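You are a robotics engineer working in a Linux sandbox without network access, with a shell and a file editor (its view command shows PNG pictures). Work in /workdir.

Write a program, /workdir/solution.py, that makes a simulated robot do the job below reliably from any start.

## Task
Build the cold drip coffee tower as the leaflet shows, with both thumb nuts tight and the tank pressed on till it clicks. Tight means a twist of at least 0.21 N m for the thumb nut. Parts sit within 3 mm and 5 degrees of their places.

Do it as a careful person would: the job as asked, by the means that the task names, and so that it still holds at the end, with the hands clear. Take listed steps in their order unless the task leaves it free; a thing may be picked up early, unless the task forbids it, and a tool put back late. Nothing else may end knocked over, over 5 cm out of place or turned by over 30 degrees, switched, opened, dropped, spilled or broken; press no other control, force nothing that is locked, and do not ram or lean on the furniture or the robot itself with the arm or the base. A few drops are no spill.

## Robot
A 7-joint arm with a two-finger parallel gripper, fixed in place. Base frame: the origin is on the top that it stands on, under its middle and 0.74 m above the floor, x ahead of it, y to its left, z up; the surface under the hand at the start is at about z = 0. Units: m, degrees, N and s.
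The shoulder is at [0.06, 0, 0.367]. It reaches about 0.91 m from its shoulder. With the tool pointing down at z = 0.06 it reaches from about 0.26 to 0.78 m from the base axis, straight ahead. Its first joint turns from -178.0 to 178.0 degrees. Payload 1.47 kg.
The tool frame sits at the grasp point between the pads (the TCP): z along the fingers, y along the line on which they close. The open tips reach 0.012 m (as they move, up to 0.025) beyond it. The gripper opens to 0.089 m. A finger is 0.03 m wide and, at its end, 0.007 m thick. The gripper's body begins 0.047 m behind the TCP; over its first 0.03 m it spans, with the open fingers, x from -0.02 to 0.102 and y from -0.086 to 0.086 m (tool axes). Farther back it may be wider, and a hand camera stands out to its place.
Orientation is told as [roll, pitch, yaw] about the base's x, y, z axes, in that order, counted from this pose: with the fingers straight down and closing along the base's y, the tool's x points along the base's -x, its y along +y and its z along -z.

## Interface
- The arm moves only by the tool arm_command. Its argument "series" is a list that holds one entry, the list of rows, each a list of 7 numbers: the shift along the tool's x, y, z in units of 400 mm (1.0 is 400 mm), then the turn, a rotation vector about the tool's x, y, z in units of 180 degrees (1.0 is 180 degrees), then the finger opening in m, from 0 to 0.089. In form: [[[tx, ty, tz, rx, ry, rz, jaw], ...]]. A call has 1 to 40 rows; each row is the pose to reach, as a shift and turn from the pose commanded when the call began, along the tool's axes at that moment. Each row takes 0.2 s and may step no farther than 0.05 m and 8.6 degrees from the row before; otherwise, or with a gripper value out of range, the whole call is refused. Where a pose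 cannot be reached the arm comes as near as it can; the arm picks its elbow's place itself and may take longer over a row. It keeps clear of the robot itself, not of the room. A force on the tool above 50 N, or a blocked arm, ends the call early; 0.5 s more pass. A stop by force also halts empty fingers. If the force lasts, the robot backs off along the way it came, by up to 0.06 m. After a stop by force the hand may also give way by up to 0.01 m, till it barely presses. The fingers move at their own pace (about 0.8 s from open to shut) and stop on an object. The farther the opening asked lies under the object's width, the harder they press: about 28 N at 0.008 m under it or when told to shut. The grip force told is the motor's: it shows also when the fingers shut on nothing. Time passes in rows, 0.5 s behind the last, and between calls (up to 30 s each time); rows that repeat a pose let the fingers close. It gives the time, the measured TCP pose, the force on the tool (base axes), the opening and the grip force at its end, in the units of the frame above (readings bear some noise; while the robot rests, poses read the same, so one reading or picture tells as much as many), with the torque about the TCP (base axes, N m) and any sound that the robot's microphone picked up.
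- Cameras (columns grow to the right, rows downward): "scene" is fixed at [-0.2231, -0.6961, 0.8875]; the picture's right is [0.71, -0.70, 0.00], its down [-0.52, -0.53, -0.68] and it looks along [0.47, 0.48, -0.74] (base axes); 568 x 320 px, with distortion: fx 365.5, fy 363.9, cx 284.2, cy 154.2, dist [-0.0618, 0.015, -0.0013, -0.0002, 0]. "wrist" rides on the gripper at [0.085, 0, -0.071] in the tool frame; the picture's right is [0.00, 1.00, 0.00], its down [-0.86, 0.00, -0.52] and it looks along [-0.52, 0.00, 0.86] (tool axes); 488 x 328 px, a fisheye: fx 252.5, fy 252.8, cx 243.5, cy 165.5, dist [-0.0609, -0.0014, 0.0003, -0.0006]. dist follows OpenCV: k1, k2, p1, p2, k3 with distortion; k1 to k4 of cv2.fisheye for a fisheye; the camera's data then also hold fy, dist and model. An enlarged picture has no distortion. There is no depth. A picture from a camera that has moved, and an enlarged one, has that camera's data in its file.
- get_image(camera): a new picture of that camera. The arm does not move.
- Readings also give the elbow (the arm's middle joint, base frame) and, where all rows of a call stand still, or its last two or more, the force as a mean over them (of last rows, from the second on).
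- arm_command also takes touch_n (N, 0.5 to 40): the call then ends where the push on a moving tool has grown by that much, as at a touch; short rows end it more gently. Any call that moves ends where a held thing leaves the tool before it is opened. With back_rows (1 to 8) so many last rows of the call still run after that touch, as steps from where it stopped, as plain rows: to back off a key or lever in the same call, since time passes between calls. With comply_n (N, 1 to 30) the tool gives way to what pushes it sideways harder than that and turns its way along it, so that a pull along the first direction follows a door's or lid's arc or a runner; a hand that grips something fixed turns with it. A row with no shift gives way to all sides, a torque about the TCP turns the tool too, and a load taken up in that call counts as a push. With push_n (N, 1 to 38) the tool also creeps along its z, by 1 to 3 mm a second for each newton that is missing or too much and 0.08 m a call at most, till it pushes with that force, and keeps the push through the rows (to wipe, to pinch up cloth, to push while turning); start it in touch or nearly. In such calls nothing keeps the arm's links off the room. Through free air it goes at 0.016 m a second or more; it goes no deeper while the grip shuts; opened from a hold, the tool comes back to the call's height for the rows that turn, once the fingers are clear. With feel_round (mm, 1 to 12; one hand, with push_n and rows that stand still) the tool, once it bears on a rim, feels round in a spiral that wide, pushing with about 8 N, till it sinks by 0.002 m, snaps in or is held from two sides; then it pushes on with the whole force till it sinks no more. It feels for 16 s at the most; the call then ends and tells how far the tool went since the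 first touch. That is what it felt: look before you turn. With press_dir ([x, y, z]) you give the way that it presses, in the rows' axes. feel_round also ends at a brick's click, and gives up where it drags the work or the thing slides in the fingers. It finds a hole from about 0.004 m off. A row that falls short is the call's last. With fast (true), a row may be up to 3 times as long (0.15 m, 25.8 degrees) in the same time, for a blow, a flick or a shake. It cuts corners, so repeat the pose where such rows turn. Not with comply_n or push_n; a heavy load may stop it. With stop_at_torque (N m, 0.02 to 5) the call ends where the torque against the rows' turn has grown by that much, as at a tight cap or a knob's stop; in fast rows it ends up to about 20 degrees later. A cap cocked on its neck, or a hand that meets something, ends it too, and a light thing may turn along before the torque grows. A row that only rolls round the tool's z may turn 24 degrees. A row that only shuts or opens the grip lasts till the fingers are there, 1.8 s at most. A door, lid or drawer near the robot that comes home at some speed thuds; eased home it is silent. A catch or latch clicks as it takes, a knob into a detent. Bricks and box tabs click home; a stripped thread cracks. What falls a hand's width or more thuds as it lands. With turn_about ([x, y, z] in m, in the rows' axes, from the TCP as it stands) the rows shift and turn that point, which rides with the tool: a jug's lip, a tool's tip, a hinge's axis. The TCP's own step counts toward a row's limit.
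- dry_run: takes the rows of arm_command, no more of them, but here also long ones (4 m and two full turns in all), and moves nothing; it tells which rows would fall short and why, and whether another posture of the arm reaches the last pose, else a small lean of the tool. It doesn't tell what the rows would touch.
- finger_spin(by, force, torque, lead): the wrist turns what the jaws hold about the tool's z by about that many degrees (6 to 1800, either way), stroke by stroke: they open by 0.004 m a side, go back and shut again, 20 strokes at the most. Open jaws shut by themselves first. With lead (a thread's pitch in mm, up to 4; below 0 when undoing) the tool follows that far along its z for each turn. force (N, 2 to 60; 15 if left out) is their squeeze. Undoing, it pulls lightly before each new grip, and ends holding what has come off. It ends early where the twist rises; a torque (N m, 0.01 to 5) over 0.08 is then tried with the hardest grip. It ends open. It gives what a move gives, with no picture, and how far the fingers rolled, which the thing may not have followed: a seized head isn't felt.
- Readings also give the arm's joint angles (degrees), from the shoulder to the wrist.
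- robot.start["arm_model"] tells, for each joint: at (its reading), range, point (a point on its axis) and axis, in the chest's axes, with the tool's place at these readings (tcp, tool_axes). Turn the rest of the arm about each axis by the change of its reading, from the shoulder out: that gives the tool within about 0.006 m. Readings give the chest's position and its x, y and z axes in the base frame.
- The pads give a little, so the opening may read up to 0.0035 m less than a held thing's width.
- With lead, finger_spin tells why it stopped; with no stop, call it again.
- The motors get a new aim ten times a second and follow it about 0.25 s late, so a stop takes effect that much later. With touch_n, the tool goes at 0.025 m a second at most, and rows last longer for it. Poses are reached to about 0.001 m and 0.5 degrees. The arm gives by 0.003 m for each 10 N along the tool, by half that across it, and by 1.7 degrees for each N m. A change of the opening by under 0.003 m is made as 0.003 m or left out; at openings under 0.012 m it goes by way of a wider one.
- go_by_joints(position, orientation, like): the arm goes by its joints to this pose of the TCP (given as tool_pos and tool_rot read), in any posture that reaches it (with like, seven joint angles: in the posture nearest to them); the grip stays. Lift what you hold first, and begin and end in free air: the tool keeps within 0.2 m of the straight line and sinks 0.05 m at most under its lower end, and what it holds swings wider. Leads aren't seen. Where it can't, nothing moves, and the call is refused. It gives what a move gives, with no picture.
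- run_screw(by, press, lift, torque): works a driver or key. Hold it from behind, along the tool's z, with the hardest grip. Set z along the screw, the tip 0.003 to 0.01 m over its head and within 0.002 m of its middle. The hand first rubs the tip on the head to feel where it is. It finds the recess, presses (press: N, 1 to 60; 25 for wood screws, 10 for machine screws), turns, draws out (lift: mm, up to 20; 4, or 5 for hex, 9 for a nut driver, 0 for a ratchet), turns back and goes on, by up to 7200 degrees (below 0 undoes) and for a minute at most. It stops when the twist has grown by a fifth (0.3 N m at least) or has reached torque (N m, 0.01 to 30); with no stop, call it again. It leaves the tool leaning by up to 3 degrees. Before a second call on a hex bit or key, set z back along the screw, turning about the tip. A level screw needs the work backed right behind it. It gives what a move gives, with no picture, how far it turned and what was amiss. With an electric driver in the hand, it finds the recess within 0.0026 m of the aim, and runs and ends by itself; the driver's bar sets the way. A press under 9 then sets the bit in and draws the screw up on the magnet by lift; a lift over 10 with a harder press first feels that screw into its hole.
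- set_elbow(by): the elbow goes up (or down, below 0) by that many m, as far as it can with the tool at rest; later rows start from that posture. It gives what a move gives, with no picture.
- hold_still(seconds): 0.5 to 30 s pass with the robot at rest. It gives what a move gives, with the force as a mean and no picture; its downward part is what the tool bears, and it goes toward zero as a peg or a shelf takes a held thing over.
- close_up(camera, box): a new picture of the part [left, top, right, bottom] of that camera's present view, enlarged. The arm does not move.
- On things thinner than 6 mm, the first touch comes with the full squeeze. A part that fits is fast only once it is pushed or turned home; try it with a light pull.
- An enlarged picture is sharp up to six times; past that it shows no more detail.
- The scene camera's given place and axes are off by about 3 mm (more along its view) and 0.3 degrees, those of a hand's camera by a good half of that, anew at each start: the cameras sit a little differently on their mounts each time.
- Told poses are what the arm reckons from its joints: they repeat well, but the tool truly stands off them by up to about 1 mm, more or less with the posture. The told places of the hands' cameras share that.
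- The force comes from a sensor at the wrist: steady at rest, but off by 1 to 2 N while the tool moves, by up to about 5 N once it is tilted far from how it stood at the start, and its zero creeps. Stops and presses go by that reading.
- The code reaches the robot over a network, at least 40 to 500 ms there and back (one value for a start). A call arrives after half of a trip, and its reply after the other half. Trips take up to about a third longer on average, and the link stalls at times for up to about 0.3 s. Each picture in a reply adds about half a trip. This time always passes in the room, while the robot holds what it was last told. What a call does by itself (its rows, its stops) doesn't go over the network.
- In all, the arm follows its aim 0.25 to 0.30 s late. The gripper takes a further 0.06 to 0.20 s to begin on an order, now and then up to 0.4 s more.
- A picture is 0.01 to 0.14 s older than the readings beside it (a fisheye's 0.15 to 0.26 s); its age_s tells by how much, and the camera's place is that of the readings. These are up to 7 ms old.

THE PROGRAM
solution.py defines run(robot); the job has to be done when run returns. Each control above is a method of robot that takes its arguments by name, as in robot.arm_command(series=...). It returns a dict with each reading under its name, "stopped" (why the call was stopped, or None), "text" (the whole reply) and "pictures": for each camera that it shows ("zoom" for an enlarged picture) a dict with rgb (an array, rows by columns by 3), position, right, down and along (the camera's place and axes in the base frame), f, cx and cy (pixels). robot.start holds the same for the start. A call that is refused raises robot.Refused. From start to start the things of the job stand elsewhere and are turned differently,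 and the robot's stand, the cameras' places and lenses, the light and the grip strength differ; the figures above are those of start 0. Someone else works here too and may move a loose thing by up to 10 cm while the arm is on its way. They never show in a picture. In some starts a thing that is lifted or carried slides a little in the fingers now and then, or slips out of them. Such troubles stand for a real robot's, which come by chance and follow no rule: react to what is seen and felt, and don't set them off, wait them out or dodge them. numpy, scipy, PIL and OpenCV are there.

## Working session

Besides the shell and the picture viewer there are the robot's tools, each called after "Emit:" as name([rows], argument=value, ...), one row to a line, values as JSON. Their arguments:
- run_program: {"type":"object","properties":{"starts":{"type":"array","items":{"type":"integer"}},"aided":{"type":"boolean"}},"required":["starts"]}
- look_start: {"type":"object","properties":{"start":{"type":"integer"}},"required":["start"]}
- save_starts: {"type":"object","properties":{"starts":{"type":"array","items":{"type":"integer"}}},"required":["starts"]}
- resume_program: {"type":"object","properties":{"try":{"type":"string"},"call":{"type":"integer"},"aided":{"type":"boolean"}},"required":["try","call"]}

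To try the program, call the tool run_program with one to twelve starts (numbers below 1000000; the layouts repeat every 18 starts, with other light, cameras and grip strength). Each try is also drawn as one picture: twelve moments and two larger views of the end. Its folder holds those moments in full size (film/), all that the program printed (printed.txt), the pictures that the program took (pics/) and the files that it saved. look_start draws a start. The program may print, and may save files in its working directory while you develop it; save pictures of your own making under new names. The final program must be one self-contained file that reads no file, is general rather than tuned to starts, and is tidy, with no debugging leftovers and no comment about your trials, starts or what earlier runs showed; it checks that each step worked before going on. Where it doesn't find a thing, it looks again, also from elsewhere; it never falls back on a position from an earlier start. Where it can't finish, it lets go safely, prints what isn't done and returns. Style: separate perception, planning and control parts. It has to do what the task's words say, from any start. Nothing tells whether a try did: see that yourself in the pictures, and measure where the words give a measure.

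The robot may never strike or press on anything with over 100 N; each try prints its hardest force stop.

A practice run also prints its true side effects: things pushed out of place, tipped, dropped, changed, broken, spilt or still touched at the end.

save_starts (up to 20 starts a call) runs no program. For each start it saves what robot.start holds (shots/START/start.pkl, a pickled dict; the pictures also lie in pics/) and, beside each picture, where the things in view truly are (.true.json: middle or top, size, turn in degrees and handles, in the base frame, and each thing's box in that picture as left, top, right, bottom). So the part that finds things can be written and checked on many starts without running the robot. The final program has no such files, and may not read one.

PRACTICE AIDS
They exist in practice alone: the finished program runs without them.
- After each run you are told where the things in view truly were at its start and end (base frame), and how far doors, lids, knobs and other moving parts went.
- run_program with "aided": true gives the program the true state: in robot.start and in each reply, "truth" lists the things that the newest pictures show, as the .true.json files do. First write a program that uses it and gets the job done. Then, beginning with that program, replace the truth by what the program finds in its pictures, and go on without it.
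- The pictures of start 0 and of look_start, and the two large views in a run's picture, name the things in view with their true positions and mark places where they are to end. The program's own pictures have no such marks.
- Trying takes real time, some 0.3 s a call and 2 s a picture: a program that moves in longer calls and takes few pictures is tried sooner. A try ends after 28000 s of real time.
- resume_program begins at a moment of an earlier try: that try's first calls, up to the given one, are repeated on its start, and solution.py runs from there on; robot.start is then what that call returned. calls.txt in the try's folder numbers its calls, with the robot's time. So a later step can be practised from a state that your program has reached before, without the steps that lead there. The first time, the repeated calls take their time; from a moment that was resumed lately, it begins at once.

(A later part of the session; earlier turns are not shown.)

```bash
cd /workdir && ls -la src dev runs | head -120 && wc -l src/*
```

```text
dev:
total 19104
drwxr-xr-x 2 agent agent    4096 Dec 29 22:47 .
drwxr-xr-x 8 agent agent    4096 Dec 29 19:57 ..
-rw-r--r-- 1 agent agent    4518 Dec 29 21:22 ba.py
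-rw-r--r-- 1 agent agent    1665 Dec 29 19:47 base0.py
-rwxr-xr-x 1 agent agent     344 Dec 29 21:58 build.sh
-rw-r--r-- 1 agent agent    2508 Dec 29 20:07 cal0.py
-rw-r--r-- 1 agent agent    1664 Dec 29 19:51 cam0.py
-rw-r--r-- 1 agent agent     164 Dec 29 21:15 colours.py
-rw-r--r-- 1 agent agent    2123 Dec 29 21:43 det_all.py
-rw-r--r-- 1 agent agent     764 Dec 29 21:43 det_test.py
-rw-r--r-- 1 agent agent     315 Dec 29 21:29 ed.py
-rw-r--r-- 1 agent agent    2828 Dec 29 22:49 env.py
-rw-r--r-- 1 agent agent    1145 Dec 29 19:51 gripview.py
-rw-r--r-- 1 agent agent    5696 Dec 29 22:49 hook.py
-rw-r--r-- 1 agent agent    1895 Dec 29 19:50 kin0.py
-rwxr-xr-x 1 agent agent     558 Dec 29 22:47 lg.sh
-rw-r--r-- 1 agent agent    1268 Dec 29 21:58 logrobot.py
-rw-r--r-- 1 agent agent     758 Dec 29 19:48 mont.py
-rw-r--r-- 1 agent agent    2288 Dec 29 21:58 plan_test.py
-rw-r--r-- 1 agent agent     767 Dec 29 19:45 sheet.py
-rw-r--r-- 1 agent agent 2788457 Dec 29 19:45 sheet_scene0.png
-rw-r--r-- 1 agent agent 3064161 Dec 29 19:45 sheet_scene1.png
-rw-r--r-- 1 agent agent 2801476 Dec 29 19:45 sheet_scene2.png
-rw-r--r-- 1 agent agent 2626222 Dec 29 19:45 sheet_wrist0.png
-rw-r--r-- 1 agent agent 2446374 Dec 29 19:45 sheet_wrist1.png
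-rw-r--r-- 1 agent agent 2719154 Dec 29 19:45 sheet_wrist2.png
-rw-r--r-- 1 agent agent     735 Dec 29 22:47 show.py
-rw-r--r-- 1 agent agent     396 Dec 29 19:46 truth.py
-rw-r--r-- 1 agent agent    1825 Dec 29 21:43 truthworld.py
-rw-r--r-- 1 agent agent 1427118 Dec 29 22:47 v.png
-rw-r--r-- 1 agent agent 1548104 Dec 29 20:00 v2.png
-rw-r--r-- 1 agent agent     931 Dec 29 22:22 why.py
-rw-r--r-- 1 agent agent    4828 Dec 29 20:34 x_aided.py
-rw-r--r-- 1 agent agent    5121 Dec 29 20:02 x_survey.py
-rw-r--r-- 1 agent agent    2740 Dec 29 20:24 x_survey2.py

runs:
total 144
drwxr-xr-x 33 agent agent  4096 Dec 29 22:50 .
drwxr-xr-x  8 agent agent  4096 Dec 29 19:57 ..
drwxr-xr-x  3 agent agent  4096 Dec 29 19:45 002_start1
drwxr-xr-x  4 agent agent  4096 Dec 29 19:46 003_start0
drwxr-xr-x  4 agent agent  4096 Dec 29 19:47 004_start6
drwxr-xr-x  4 agent agent  4096 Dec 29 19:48 005_start6
drwxr-xr-x  4 agent agent  4096 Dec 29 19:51 006_start0
drwxr-xr-x  4 agent agent  4096 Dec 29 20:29 007_start18
drwxr-xr-x  4 agent agent  4096 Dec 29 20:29 007_start19
drwxr-xr-x  4 agent agent  4096 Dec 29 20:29 007_start20
drwxr-xr-x  4 agent agent  4096 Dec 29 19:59 008_start19
drwxr-xr-x  4 agent agent  4096 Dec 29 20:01 009_start18
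drwxr-xr-x  4 agent agent  4096 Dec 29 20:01 009_start32
drwxr-xr-x  4 agent agent  4096 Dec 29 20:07 010_start18
drwxr-xr-x  4 agent agent  4096 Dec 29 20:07 010_start32
drwxr-xr-x  4 agent agent  4096 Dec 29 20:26 011_start39
drwxr-xr-x  4 agent agent  4096 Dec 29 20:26 011_start53
drwxr-xr-x  4 agent agent  4096 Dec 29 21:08 012_start18
drwxr-xr-x  4 agent agent  4096 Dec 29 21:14 013_start56
drwxr-xr-x  4 agent agent  4096 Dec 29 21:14 013_start58
drwxr-xr-x  4 agent agent  4096 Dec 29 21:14 013_start59
drwxr-xr-x  4 agent agent  4096 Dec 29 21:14 013_start61
drwxr-xr-x  4 agent agent  4096 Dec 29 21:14 013_start62
drwxr-xr-x  4 agent agent  4096 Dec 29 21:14 013_start63
drwxr-xr-x  4 agent agent  4096 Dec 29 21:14 013_start64
drwxr-xr-x  4 agent agent  4096 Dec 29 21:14 013_start66
drwxr-xr-x  4 agent agent  4096 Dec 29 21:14 013_start67
drwxr-xr-x  4 agent agent  4096 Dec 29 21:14 013_start70
drwxr-xr-x  4 agent agent  4096 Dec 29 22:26 014_start23
drwxr-xr-x  4 agent agent  4096 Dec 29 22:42 015_start23
drwxr-xr-x  4 agent agent  4096 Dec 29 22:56 016_start23
drwxr-xr-x  4 agent agent 16384 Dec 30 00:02 016_start28
drwxr-xr-x  4 agent agent  4096 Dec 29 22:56 016_start30

src:
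total 128
drwxr-xr-x 2 agent agent  4096 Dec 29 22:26 .
drwxr-xr-x 8 agent agent  4096 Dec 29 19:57 ..
-rw-r--r-- 1 agent agent  8019 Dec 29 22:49 00_head.py
-rw-r--r-- 1 agent agent  7167 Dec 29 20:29 10_robot.py
-rw-r--r-- 1 agent agent 12951 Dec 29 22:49 20_parts.py
-rw-r--r-- 1 agent agent  6063 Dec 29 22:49 30_view.py
-rw-r--r-- 1 agent agent 10625 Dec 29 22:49 32_fit.py
-rw-r--r-- 1 agent agent 10300 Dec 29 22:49 35_detect.py
-rw-r--r-- 1 agent agent  2426 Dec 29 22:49 40_camera.py
-rw-r--r-- 1 agent agent 15126 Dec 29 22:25 50_plan.py
-rw-r--r-- 1 agent agent  4324 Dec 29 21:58 70_arm.py
-rw-r--r-- 1 agent agent  7435 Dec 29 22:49 75_scout.py
-rw-r--r-- 1 agent agent  6145 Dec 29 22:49 80_hand.py
-rw-r--r-- 1 agent agent  9060 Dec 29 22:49 90_build.py
  204 src/00_head.py
  138 src/10_robot.py
  290 src/20_parts.py
  128 src/30_view.py
  196 src/32_fit.py
  178 src/35_detect.py
   51 src/40_camera.py
  294 src/50_plan.py
   89 src/70_arm.py
  141 src/75_scout.py
  140 src/80_hand.py
  195 src/90_build.py
 2044 total
```

```bash
cd /workdir && cat src/00_head* src/10_robot* src/20_parts*
```

```text
"""Builds the cold drip coffee tower with a 7-joint arm and a wrist camera.

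The file has five parts: geometry, the parts' models, perception, planning and control.
The job itself, in the leaflet's order, stands at the end. Units are m, N and degrees.
"""
from contextlib import suppress
from copy import copy
from dataclasses import dataclass, field, replace
from functools import cached_property, lru_cache
import heapq
import itertools

import cv2
import numpy as np
from scipy import ndimage
from scipy.optimize import least_squares
from scipy.spatial import ConvexHull
from scipy.spatial.transform import Rotation


class Trouble(Exception):
    """A step did not work out; the message says how."""


# ======================================================================================
# Geometry: poses are 4 x 4 matrices
# ======================================================================================

X, Y, Z = np.eye(3)
TOOL_DOWN = np.diag([-1.0, 1.0, -1.0])


def unit(v):
    return v / np.maximum(np.linalg.norm(v, axis=-1, keepdims=True), 1e-12)


def turn(axis, degrees):
    return Rotation.from_rotvec(np.asarray(axis, float) * degrees, degrees=True).as_matrix()


def pose(position=(0, 0, 0), axes=np.eye(3)):
    T = np.eye(4)
    T[:3, :3], T[:3, 3] = axes, position
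    return T


def inverse(T):
    return pose(-T[:3, :3].T @ T[:3, 3], T[:3, :3].T)


def apply(T, points):
    return np.asarray(points) @ T[:3, :3].T + T[:3, 3]


def shifted(T, by):
    return pose(T[:3, 3] + by, T[:3, :3])


def heading(degrees):
    return np.array([np.cos(np.radians(degrees)), np.sin(np.radians(degrees)), 0.0])


def bearing(v):
    return np.degrees(np.arctan2(v[1], v[0]))


def wrap(degrees, period=360.0):
    return (degrees + period / 2) % period - period / 2


def angle_between(a, b):
    return np.degrees(np.arccos(np.clip(unit(a) @ unit(b), -1, 1)))


def turn_between(a, b):
    """The smallest rotation that takes direction a to direction b."""
    axis = np.cross(a, b)
    return turn(unit(axis) if np.linalg.norm(axis) > 1e-9 else X, angle_between(a, b))


def tool_axes(yaw, pitch=0.0, roll=0.0):
    """The tool's axes; a positive pitch raises the camera's side of the hand."""
    return turn(Z, yaw) @ turn(Y, pitch) @ turn(X, roll) @ TOOL_DOWN


def between(A, B, share):
    spin = Rotation.from_matrix(A[:3, :3].T @ B[:3, :3]).as_rotvec()
    return pose(A[:3, 3] + share * (B[:3, 3] - A[:3, 3]),
                A[:3, :3] @ Rotation.from_rotvec(share * spin).as_matrix())


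def gap(A, B):
    """Distance and angle between two poses."""
    spin = Rotation.from_matrix(A[:3, :3].T @ B[:3, :3]).magnitude()
    return np.linalg.norm(A[:3, 3] - B[:3, 3]), np.degrees(spin)


@dataclass
class Solid:
    """A box (three half sizes) or a cylinder along z (radius and half length)."""
    at: np.ndarray
    half: tuple
    material: str = None

    @property
    def top(self):
        up = np.abs(self.at[2, :3])
        return self.at[2, 3] + (up if len(self.half) == 3 else np.array([np.hypot(*up[:2]), up[2]])) @ self.half

    def distance(self, points):
        p = (points - self.at[:3, 3]) @ self.at[:3, :3]
        if len(self.half) == 2:
            p = np.stack([np.hypot(p[..., 0], p[..., 1]), p[..., 2]], -1)
        d = np.abs(p) - self.half
        return np.linalg.norm(np.maximum(d, 0), axis=-1) + np.minimum(d.max(-1), 0)

    def skin(self, step):
        """Points on the surface, about step apart."""
        def spread(half):
            return np.linspace(-half, half, int(np.ceil(2 * half / step)) + 1)
        if len(self.half) == 2:
            radius, half = self.half
            around = np.linspace(0, 2 * np.pi, max(8, int(2 * np.pi * radius / step)), endpoint=False)
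            rings = [(radius, z) for z in spread(half)] + [(radius / 2, -half), (radius / 2, half)]
            points = np.array([(r * np.cos(a), r * np.sin(a), z) for r, z in rings for a in around])
        else:
            points = np.array(list(itertools.product(*map(spread, self.half))))
            points = points[(np.abs(points) >= np.array(self.half) - 1e-9).any(1)]
        return apply(self.at, points)

    def moved(self, T):
        return Solid(T @ self.at, self.half, self.material)

    def grown(self, sideways, endways):
        by = np.r_[np.full(len(self.half) - 1, sideways), endways]
        return Solid(self.at, tuple(np.maximum(self.half + by, 1e-4)), self.material)

    def entry(self, eye, points):
        """Where the rays from eye through the points enter, in shares of the way to each; inf if they miss."""
        start = (eye - self.at[:3, 3]) @ self.at[:3, :3]
        ways = (points - eye) @ self.at[:3, :3] + 1e-12
        flat = slice(2 if len(self.half) == 2 else 0, 3)
        half = np.array(self.half[-1:] if len(self.half) == 2 else self.half)
        ends = (np.stack([-half, half])[:, None] - start[flat]) / ways[:, flat]
        near, far = ends.min(0).max(1), ends.max(0).min(1)
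        if len(self.half) == 2:
            a, b = (ways[:, :2] ** 2).sum(1), ways[:, :2] @ start[:2]
            spread = b * b - a * (start[:2] @ start[:2] - self.half[0] ** 2)
            root = np.sqrt(np.maximum(spread, 0))
            near, far = np.maximum(near, (-b - root) / a), np.minimum(far, np.where(spread > 0, (root - b) / a, -1))
        return np.where((near < far) & (far > 0), near, np.inf)

    def edges(self, eye, step):
        """The edges seen from eye: points, their tangents, and whether each lies on the outline."""
        eye = (eye - self.at[:3, 3]) @ self.at[:3, :3]
        found = []

        def straight(middle, axis, half, outline):
            count = max(1, int(2 * half / step))
            points = middle + np.outer((np.arange(count) + 0.5) * 2 / count - 1, axis) * half
            found.append((points, np.tile(axis, (count, 1)), np.full(count, outline)))

        if len(self.half) == 2:
            radius, half = self.half
            out = np.array([heading(a) for a in np.linspace(0, 360, max(16, int(6.3 * radius / step)), False)])
            for end in (-1, 1) if half else (np.sign(eye[2]),):
                face, side = end * eye[2] > half, out @ eye > radius
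                seen = face | side
                found.append(((out * radius + Z * end * half)[seen], np.cross(Z, out[seen]), (face != side)[seen]))
            if np.hypot(*eye[:2]) > 1.05 * radius and half:
                aside = np.degrees(np.arccos(radius / np.hypot(*eye[:2])))
                for side in (-1, 1):
                    straight(heading(bearing(eye) + side * aside) * radius, Z, half, True)
        else:
            for k, signs in itertools.product(range(3), itertools.product((-1, 1), repeat=2)):
                side = np.insert(signs, k, 0)
                facing = (side * eye > self.half).sum()
                if facing:
                    straight(side * self.half, np.eye(3)[k], self.half[k], facing == 1)
        points, tangents, outline = map(np.concatenate, zip(*found or [(np.zeros((0, 3)),) * 2 + (np.zeros(0, bool),)]))
        return apply(self.at, points), tangents @ self.at[:3, :3].T, outline


def hidden(point, eye, solids):
    return any(s.entry(eye, point[None])[0] < 1 for s in solids if s.material != "glass")


def box(x, y, z, material=None):
    low, high = np.sort(np.array([x, y, z], float), axis=1).T
    return Solid(pose((low + high) / 2), tuple((high - low) / 2), material)


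def cylinder(radius, z, x=0.0, y=0.0, material=None):
    return Solid(pose((x, y, (z[0] + z[1]) / 2)), (radius, abs(z[1] - z[0]) / 2), material)


def bar(start, end, half_width, half_thickness):
    """A box from start to end; its width lies as near to the x axis as it can."""
    start, end = np.array(start, float), np.array(end, float)
    along = unit(end - start)
    across = unit(X - along * along[0])
    return Solid(pose((start + end) / 2, np.column_stack([across, np.cross(along, across), along])),
                 (half_width, half_thickness, np.linalg.norm(end - start) / 2))


# ======================================================================================
# Models: the robot
# ======================================================================================

OPEN = 0.089
SHOULDER = np.array([0.06, 0.0, 0.367])
CAMERA = pose((0.085, 0.0, -0.071), np.column_stack([Y, (-0.8566, 0, -0.5159), (-0.5159, 0, 0.8566)]))
CAMERA_TILT = 31.06
STAND = [box((-0.135, 0.135), (-0.135, 0.215), (0.068, 0.1)), cylinder(0.125, (0.0, 0.07)),
         cylinder(0.064, (0.1, 0.3), 0.06)]
POLE = [cylinder(0.032, (0.1, 1.0), -0.095, 0.175), box((-0.15, 0.02), (0.1, 0.25), (0.78, 1.0))]


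def finger_reach(opening):
    """How far the finger tips stand beyond the TCP; they advance as the hand shuts."""
    return np.sqrt(0.0547 ** 2 - (0.035 - (OPEN - opening) / 2) ** 2) - 0.030


def finger_solids(opening):
    tip, face = finger_reach(opening), opening / 2
    knuckle = np.interp(opening, (0, 0.021, 0.056, OPEN), (0.054, 0.062, 0.075, 0.087))
    rise = np.interp(opening, (0, 0.021, 0.056, OPEN), (-0.040, -0.045, -0.055, -0.069))
    solids = []
    for side in (-1, 1):
        joint = (0, side * (face + 0.011), tip - 0.046)
        elbow = (0, side * (knuckle - 0.006), rise)
        solids += [box((-0.0155, 0.0155), (side * face, side * (face + 0.007)), (tip - 0.040, tip)),
                   box((-0.009, 0.009), (side * face, side * (face + 0.0135)), (tip - 0.040, tip - 0.009)),
                   bar(joint, (0, side * 0.02, -0.064), 0.013, 0.006),
                   bar(joint, elbow, 0.007, 0.008), bar(elbow, (0, side * 0.04, -0.085), 0.007, 0.007)]
    return solids


def palm_solids():
    return [box((-0.023, 0.031), (-0.051, 0.051), (-0.075, -0.047)),
            box((-0.031, 0.035), (-0.051, 0.051), (-0.112, -0.075)),
            box((-0.037, 0.037), (-0.048, 0.048), (-0.152, -0.112)),
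            box((-0.057, -0.03), (-0.016, 0.016), (-0.121, -0.082)),
            Solid(pose((0.095, 0, -0.084), turn(Y, -CAMERA_TILT)), (0.0125, 0.013, 0.0125)),
            Solid(pose((0.06, 0, -0.106), turn(Y, -CAMERA_TILT)), (0.031, 0.005, 0.005)),
            box((-0.011, 0.011), (-0.053, -0.03), (-0.176, -0.154)), cylinder(0.041, (-0.24, -0.15))]


@lru_cache(maxsize=None)
def finger_points(opening):
    return np.vstack([s.skin(0.005) for s in finger_solids(opening)])


@lru_cache(maxsize=None)
def palm_points():
    return np.vstack([s.skin(0.008) for s in palm_solids()])


def hand_points(opening):
    """Points on the hand's surface, in the tool's frame."""
    return np.vstack([finger_points(round(opening, 3)), palm_points()])


class Kinematics:
    """The arm's joints and links, from the model that the robot tells."""

    # Balls round the links: the joint that carries them, their place in the straight arm, their radius.
    BALLS = [(1, (0.06, 0.105, 0.367), 0.07), (1, (0.06, 0.1, 0.45), 0.065), (1, (0.06, 0.04, 0.51), 0.06),
             (1, (0.06, 0.0, 0.56), 0.056), (2, (0.085, 0.0, 0.62), 0.056), (2, (0.112, -0.015, 0.66), 0.06),
             (3, (0.112, -0.095, 0.66), 0.062), (3, (0.075, -0.09, 0.71), 0.055), (3, (0.04, -0.055, 0.755), 0.054),
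             (3, (0.035, 0.0, 0.78), 0.056), (3, (0.035, 0.0, 0.825), 0.052), (4, (0.035, -0.005, 0.87), 0.052),
             (4, (0.035, -0.04, 0.91), 0.046), (4, (0.035, -0.07, 0.955), 0.042), (4, (0.035, -0.07, 1.0), 0.046),
             (5, (0.035, -0.015, 1.003), 0.048), (5, (0.035, 0.025, 1.003), 0.048), (5, (0.0, 0.0, 1.025), 0.048),
             (5, (-0.041, 0.0, 1.005), 0.046)]

    def __init__(self, start):
        model = start["arm_model"]
        chest = pose(start["chest position"], np.array(start["chest axes"]).T)
        self.range = np.array(model["range"], float) + (4, -4)
        self.range[3:] = (38, self.range[3, 1] + 2.5), (-115, 115), (-35, self.range[5, 1]), (-160, 160)
        self.axes = unit(np.array(model["axis"]) @ chest[:3, :3].T)
        self.points = apply(chest, model["point"])
        self.tool = chest @ pose(model["tcp"], Rotation.from_matrix(np.array(model["tool_axes"]).T).as_matrix())
        _, self.axes, self.points, self.tool = self._chain(-np.array(model["at"]))

    def _chain(self, joints):
        spins = Rotation.from_rotvec(self.axes * np.radians(joints)[:, None]).as_matrix()
        links = np.tile(np.eye(4), (7, 1, 1))
        links[:, :3, :3] = spins
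        links[:, :3, 3] = self.points - np.einsum("nij,nj->ni", spins, self.points)
        for k in range(1, 7):
            links[k] = links[k - 1] @ links[k]
        axes = np.einsum("nij,nj->ni", links[:, :3, :3], self.axes)
        points = np.einsum("nij,nj->ni", links[:, :3, :3], self.points) + links[:, :3, 3]
        return links, axes, points, links[6] @ self.tool

    def forward(self, joints):
        return self._chain(np.asarray(joints, float))[3]

    def balls(self, joints):
        links = self._chain(np.asarray(joints, float))[0]
        return (np.array([apply(links[k], place) for k, place, _ in self.BALLS]),
                np.array([radius for *_, radius in self.BALLS]))

    def _rates(self, joints):
        _, axes, points, tool = self._chain(joints)
        return tool, np.vstack([np.cross(axes, tool[:3, 3] - points).T, 0.3 * axes.T])

    def solve(self, target, guess, free=np.ones(7)):
        """Joint angles near guess that reach target with the free joints; None if it is out of reach."""
        joints = np.array(guess, float)
        for _ in range(25):
            tool, J = self._rates(joints)
            spin = Rotation.from_matrix(target[:3, :3] @ tool[:3, :3].T).as_rotvec()
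            error = np.r_[target[:3, 3] - tool[:3, 3], 0.3 * spin]
            if np.linalg.norm(error) < 1e-4:
                return joints
            J = J * free
            step = np.degrees(J.T @ np.linalg.solve(J @ J.T + 2e-5 * np.eye(6), error))
            joints += step * min(1, 25 / np.abs(step).max())
        return None

    def allows(self, joints):
        return joints is not None and ((joints >= self.range[:, 0]) & (joints <= self.range[:, 1])).all()

    def postures(self, target):
        """Elbow-up joint angles for a pose: first with the arm in one plane, then with the elbow swung aside."""
        wrist = target[:3, 3] - 0.25 * target[:3, 2] - SHOULDER
        azimuth, span = bearing(wrist), np.linalg.norm(wrist)
        bend = np.interp(span, (0.2, 0.45, 0.6, 0.72), (175, 135, 100, 50))
        lean = np.interp(span, (0.2, 0.45, 0.72), (-35, 0, 55))
        spin = wrap(180 + azimuth - bearing(target[:3, 1]) + 90)
        joints = self.solve(target, (azimuth, lean, 0, bend, 0, 180 - bend - lean, spin), np.arange(7) != 2)
        queue = [] if joints is None else [(joints, np.eye(7)[2] * (1, -1)[side], 0) for side in (0, 1)]
        for count, (joints, swing, steps) in enumerate(queue):
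            if count and self.allows(wrap(joints)):
                yield wrap(joints)
            idle = np.linalg.svd(self._rates(joints)[1])[2][-1]
            idle *= np.sign(idle @ swing)
            further = self.solve(target, joints + 22 * idle) if steps < 7 else None
            if further is not None:
                queue.append((further, idle, steps + 1))


# ======================================================================================
# Models: the parts. Each part's frame sits in the middle of its foot, with z up as built in.
# ======================================================================================

PLATE_TOP, ROD_X, ROD_TOP = 0.022, 0.07, 0.243


@dataclass(frozen=True, eq=False)
class Hold:
    """A way to hold a part: the tool's pose in the part's frame, and the part's width between the pads."""
    width: float
    tool: np.ndarray


def tip_hold(width, level, pitch=0.0):
    """The pads reach down to level; pitched, they hold near their low corner."""
    aside = 0.007 * np.clip(pitch / 20, -1, 1)
    rise = (0.0155 - abs(aside)) * abs(np.sin(np.radians(pitch)))
    axes = tool_axes(0, pitch)
    return Hold(width, pose(Z * (level + rise) - axes @ (-aside, 0, finger_reach(width)), axes))


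def mid_hold(width, level, pitch):
    """The middle of the pads lies on the part's axis at level."""
    return Hold(width, pose(Z * level, tool_axes(0, pitch)))


def rim_hold(width, radius, yaw=0.0, roll=0.0):
    """The pads hold a shelf's ring down to its underside, radius away from its middle."""
    axes, depth = tool_axes(yaw, 0, roll), 0.004 + 0.00015 * abs(roll)
    return Hold(width, pose(heading(yaw + 90) * radius + Z * 0.005 - axes[:, 2] * (finger_reach(width) - depth), axes))


@dataclass(eq=False)
class Kind:
    """Fitting holds serve to build the part in; fetching holds only to bring it to a better place.

    Marks are rims that show in pictures but take up no room of their own."""
    name: str
    solids: list
    marks: list = ()
    fitting: list = ()
    fetching: list = ()
    round: bool = True
    reversible: bool = False
    rolls: bool = False

    @cached_property
    def height(self):
        return max(s.top for s in (*self.solids, *self.marks))

    @cached_property
    def radius(self):
        return max(np.hypot(*s.skin(0.05)[:, :2].T).max() for s in self.solids)

    @property
    def edge_step(self):
        return np.clip(max(max(s.half[:-1]) for s in self.solids) / 12, 0.0012, 0.008)

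    @property
    def clear(self):
        return any(s.material == "glass" for s in self.solids)

    @cached_property
    def profile(self):
        """The corners of a round part's section, about its middle."""
        return np.array([(side * s.half[0], s.at[2, 3] + end * s.half[1] - self.height / 2)
                         for s in self.solids for side in (-1, 1) for end in (-1, 1)])

    @cached_property
    def stances(self):
        """The tilts at which it can rest on a level top; upright first."""
        tilts = [0]
        if self.round:
            hull = ConvexHull(self.profile)
            for (a, b), (out, up, offset) in zip(self.profile[hull.simplices], hull.equations):
                steady = a @ (b - a) < 0 < b @ (b - a) and np.linalg.norm(b - a) > 0.6 * -offset
                if steady and out > -0.01 and up > -0.99 and not (self.reversible and up > 0.99):
                    tilts.append(round(np.degrees(np.arctan2(abs(out), -up))))
        return tilts

    def resting(self, tilt):
        """Its pose at that tilt on a level top, with its middle over the origin."""
        if not tilt:
            return np.eye(4)
        axes = turn(Y, tilt)
        return pose(-Z * (self.profile @ axes[2, ::2]).min() - axes[:, 2] * self.height / 2, axes)


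def stack(*steps):
    """Cylinders on top of each other, each given by its radius, the level of its top and its material."""
    levels = [0.0] + [step[1] for step in steps]
    return [cylinder(radius, levels[k:k + 2], material=material) for k, (radius, _, material) in enumerate(steps)]


def rims(radius, *levels, x=0.0):
    return [cylinder(radius, (level, level), x, material="rim") for level in levels]


def upright(width, level):
    return [tip_hold(width, level, pitch) for pitch in (0, -12, 12, -22, 22)]


def leaning(width, level):
    return [tip_hold(width, level, pitch) for pitch in (-12, 12, -22, 22, -32, 32)]


def crosswise(width, level):
    """Holds for a part that lies on its side: the pads stay clear of the top under it."""
    holds = []
    for pitch in (-45, -35, 55, 65, 75, 90, -90):
        axes = tool_axes(0, pitch)
        depth = finger_reach(width) * abs(axes[0, 2]) + 0.0155 * abs(axes[0, 0])
        back = max(0, depth + 0.002 - width / 2) * np.sign(axes[0, 2])
        holds.append(Hold(width, pose((-back, 0, level), axes)))
    return holds


def shelf(name, bore, fitting):
    thick = (0, 0.01)
    solids = [box((-ROD_X, ROD_X), (-0.014, 0.014), thick, "walnut"), cylinder(0.029, thick, material="walnut")]
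    return Kind(name, solids + [cylinder(0.014, thick, x, material="walnut") for x in (-ROD_X, ROD_X)],
                rims(bore, *thick) + rims(0.0046, *thick, x=-ROD_X) + rims(0.0046, *thick, x=ROD_X), fitting,
                round=False, reversible=True)


def sleeve(name, length, fitting, fetching):
    return Kind(name, stack((0.0104, length, "walnut")), rims(0.005, 0, length), fitting, fetching,
                reversible=True, rolls=True)


LEAFLET_FOOT = Kind("leaflet", [box((-0.21, 0.21), (-0.0965, 0.0965), (0, 0.002), "anything")], round=False)
LEAFLET = Kind("leaflet", [Solid(pose((0, -0.0215, 0.133), turn(X, -30)), (0.21, 0.001, 0.15))], round=False)
LEAFLET_PROP = [box((-0.21, 0.21), (-0.0965 + 0.577 * top, 0.097), (0, top)) for top in (0.01, 0.05, 0.11, 0.17)]
PEG_BOARD = Kind("peg board", [box((-0.125, 0.125), (-0.055, 0.055), (0, 0.01), "beech")], round=False)
PEGS = [cylinder(0.004, (0.01, 0.026), x, 0.032) for x in (-0.105, -0.035, 0.035, 0.105)]
RACK = Kind("shelf rest", [box((-0.09, 0.09), (-0.07, 0.07), (0, 0.008), "wood")]
            + [box((x - 0.004, x + 0.004), (-0.06, 0.06), (0.008, 0.02)) for x in (-0.056, 0.056)], round=False)
BASE = Kind("base", [box((-0.1, 0.1), (-0.056, 0.056), (0.002, PLATE_TOP - 0.0015), "walnut")]
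            + [cylinder(0.004, (PLATE_TOP, ROD_TOP - 0.0013), x) for x in (-ROD_X, ROD_X)],
            rims(0.0339, 0.0275) + rims(0.03, 0.0275) + rims(0.003, ROD_TOP, x=-ROD_X) + rims(0.003, ROD_TOP, x=ROD_X),
            round=False)
ROD = Kind("rod", [cylinder(0.004, (0.17, 0.2215)), cylinder(0.004, (0.2215, ROD_TOP - 0.0013), material="white")],
           rims(0.003, ROD_TOP))
RODS = Kind("rods", *([s.moved(pose(X * x)) for x in (-ROD_X, ROD_X) for s in group] for group in (ROD.solids, ROD.marks)),
            round=False)
LONG_SLEEVE = sleeve("long sleeve", 0.105, [mid_hold(0.021, 0.085, -45), mid_hold(0.021, 0.085, -55)],
                     [tip_hold(0.021, 0.075)] + crosswise(0.021, 0.075))
SHORT_SLEEVE = sleeve("short sleeve", 0.075, [tip_hold(0.021, 0.052), mid_hold(0.021, 0.06, -45)],
                      leaning(0.021, 0.045) + crosswise(0.021, 0.055))
WIDE_SHELF = shelf("wide-hole shelf", 0.0205, [rim_hold(0.0155, side * 0.0213, roll=roll)
                                               for roll in (0, 8, -8, 15, -15, 22, -22, 30, -30) for side in (1, -1)])
SMALL_SHELF = shelf("small-hole shelf", 0.0105, [rim_hold(0.058, 0, yaw) for yaw in (0, 15, -15)])
CARAFE = Kind("carafe", stack((0.028, 0.045, "glass"), (0.0238, 0.0745, "glass")),
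              rims(0.0215, 0.075) + rims(0.0254, 0.004),
              upright(0.056, 0.03), leaning(0.056, 0.03) + crosswise(0.056, 0.035))
CUP = Kind("grounds cup", stack((0.0193, 0.028, "amber"), (0.0254, 0.0395, "brass"), (0.0194, 0.066, "amber")),
           rims(0.0166, 0.066), upright(0.039, 0.041), leaning(0.039, 0.04) + crosswise(0.051, 0.035))
FILTER = Kind("stem filter", stack((0.0154, 0.003, "white"), (0.0024, 0.065, None), (0.0069, 0.075, "black")),
              rims(0.0057, 0.076), upright(0.014, 0.0645), leaning(0.014, 0.06) + crosswise(0.014, 0.069))
COLLAR = Kind("collar", stack((0.012, 0.008, "black")), rims(0.0053, 0, 0.008),
              upright(0.024, 0.0015), leaning(0.024, 0.001), reversible=True)
NUT = Kind("thumb nut", stack((0.0088, 0.005, "brass"), (0.0147, 0.015, "brass")), rims(0.005, 0, 0.015),
           [tip_hold(0.03, 0.004)], leaning(0.03, 0.003))
VALVE = Kind("drip valve", stack((0.0096, 0.02, "brass"), (0.0177, 0.031, "brass"), (0.0057, 0.039, "brass")),
             rims(0.0046, 0.04), upright(0.036, 0.0215), leaning(0.036, 0.015) + crosswise(0.036, 0.025))
TANK = Kind("tank", stack((0.02, 0.012, "black"), (0.028, 0.08, "glass")), rims(0.0065, 0, 0.012) + rims(0.0252, 0.08),
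            upright(0.056, 0.04)[:3], leaning(0.056, 0.04) + crosswise(0.056, 0.05), rolls=True)
LID = Kind("lid", stack((0.0247, 0.005, None), (0.029, 0.0097, "walnut"), (0.0089, 0.0265, "walnut")),
           rims(0.028, 0.011) + rims(0.007, 0.029), upright(0.018, 0.013), leaning(0.018, 0.0125))
SOMETHING = Kind("something", stack((0.014, 0.01, "anything")))


@dataclass(eq=False)
class Step:
    """A step of the leaflet: a part goes onto its mate, at x along and level over the mate's foot.

    It meets the mate depth above its seat. A part that has to be fastened first comes to rest proud of its seat."""
    kind: Kind
    mate: Kind
    level: float
    depth: float
    x: float = 0.0
    proud: float = 0.0

    def seat(self, mate):
        return pose(apply(mate.at, (self.x, 0, mate.kind.height / 2)) + Z * (self.level - mate.kind.height / 2),
                    turn(Z, bearing(mate.at[:3, 0])))


def on_rods(kind, level, proud=0.0):
    return [Step(kind, BASE, level, ROD_TOP - level, x, proud) for x in (-ROD_X, ROD_X)]


STEPS = [*on_rods(LONG_SLEEVE, PLATE_TOP),
         Step(CARAFE, BASE, PLATE_TOP, 0.006),
         Step(WIDE_SHELF, BASE, 0.127, ROD_TOP - 0.127),
         Step(CUP, WIDE_SHELF, -0.018, 0.028),
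         Step(FILTER, CUP, 0.004, 0.062),
         *on_rods(SHORT_SLEEVE, 0.137),
         Step(SMALL_SHELF, BASE, 0.212, ROD_TOP - 0.212),
         *on_rods(COLLAR, 0.222),
         *on_rods(NUT, 0.230, proud=0.007),
         Step(VALVE, SMALL_SHELF, -0.01, 0.02),
         Step(TANK, VALVE, 0.031, 0.009, proud=0.003),
         Step(LID, TANK, 0.075, 0.005)]
PARTS = [step.kind for step in STEPS]


@dataclass(eq=False)
class Thing:
    kind: Kind
    at: np.ndarray

    @property
    def solids(self):
        return [s.moved(self.at) for s in self.kind.solids]

    @property
    def middle(self):
        return apply(self.at, Z * self.kind.height / 2)

    @property
    def tilt(self):
        return angle_between(self.at[:3, 2], Z)

    def skin(self, step):
        return np.vstack([s.skin(step) for s in self.solids])

    def moved(self, T):
        return Thing(self.kind, T @ self.at)


@dataclass
class World:
    """What is known of the room. Boards are low and may carry parts; fixtures are all else that stands there.

    Up to the level unknown, anything may stand anywhere on the table."""
    table: Solid
    unknown: float = 0.27
    fixtures: list = field(default_factory=list)
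    boards: list = field(default_factory=list)
    base: Thing = None
    loose: list = field(default_factory=list)
    built: list = field(default_factory=list)

    def standing(self, without=None):
        things = [t for t in [self.base] + self.loose + self.built if t is not None and t is not without]
        return self.fixtures + [s for thing in things for s in thing.solids]

    def solids(self, without=None):
        depth, width, _ = self.table.half
        walls = [box((depth, depth + 1), (-2, 2), (0, 3)), box((-2, 2), (width, width + 1), (0, 3)),
                 box((-2, 2), (-width - 1, -width), (0, 3))]
        return [wall.moved(self.table.at) for wall in walls] + self.standing(without)

    def shunned(self):
        """What the arm keeps away from on its longer ways."""
        return self.solids() + [self.table.grown(0, self.unknown)]

    def board_solids(self):
        solids = [s for board in self.boards for s in board.solids]
        return solids + [peg.moved(board.at) for board in self.boards if board.kind is PEG_BOARD for peg in PEGS]

    def ground(self, points):
        """The level at which a part rests over each point."""
        level = np.zeros(points.shape[:-1])
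        for board in self.boards:
            over = (np.abs(apply(inverse(board.at), points)[..., :2]) < board.kind.solids[0].half[:2]).all(-1)
            level = np.where(over, board.kind.height, level)
        return level

    def mate(self, step):
        return next(thing for thing in [self.base] + self.built if thing.kind is step.mate)

    def missing(self):
        """The kinds of the parts whose whereabouts are not known."""
        kinds = list(PARTS)
        for thing in self.built + self.loose:
            if thing.kind in kinds:
                kinds.remove(thing.kind)
        return kinds

    def move_tower(self, at):
        """Puts the base at a new pose, with all that is built on it."""
        change = at @ inverse(self.base.at)
        for thing in [self.base] + self.built:
            thing.at = change @ thing.at
```

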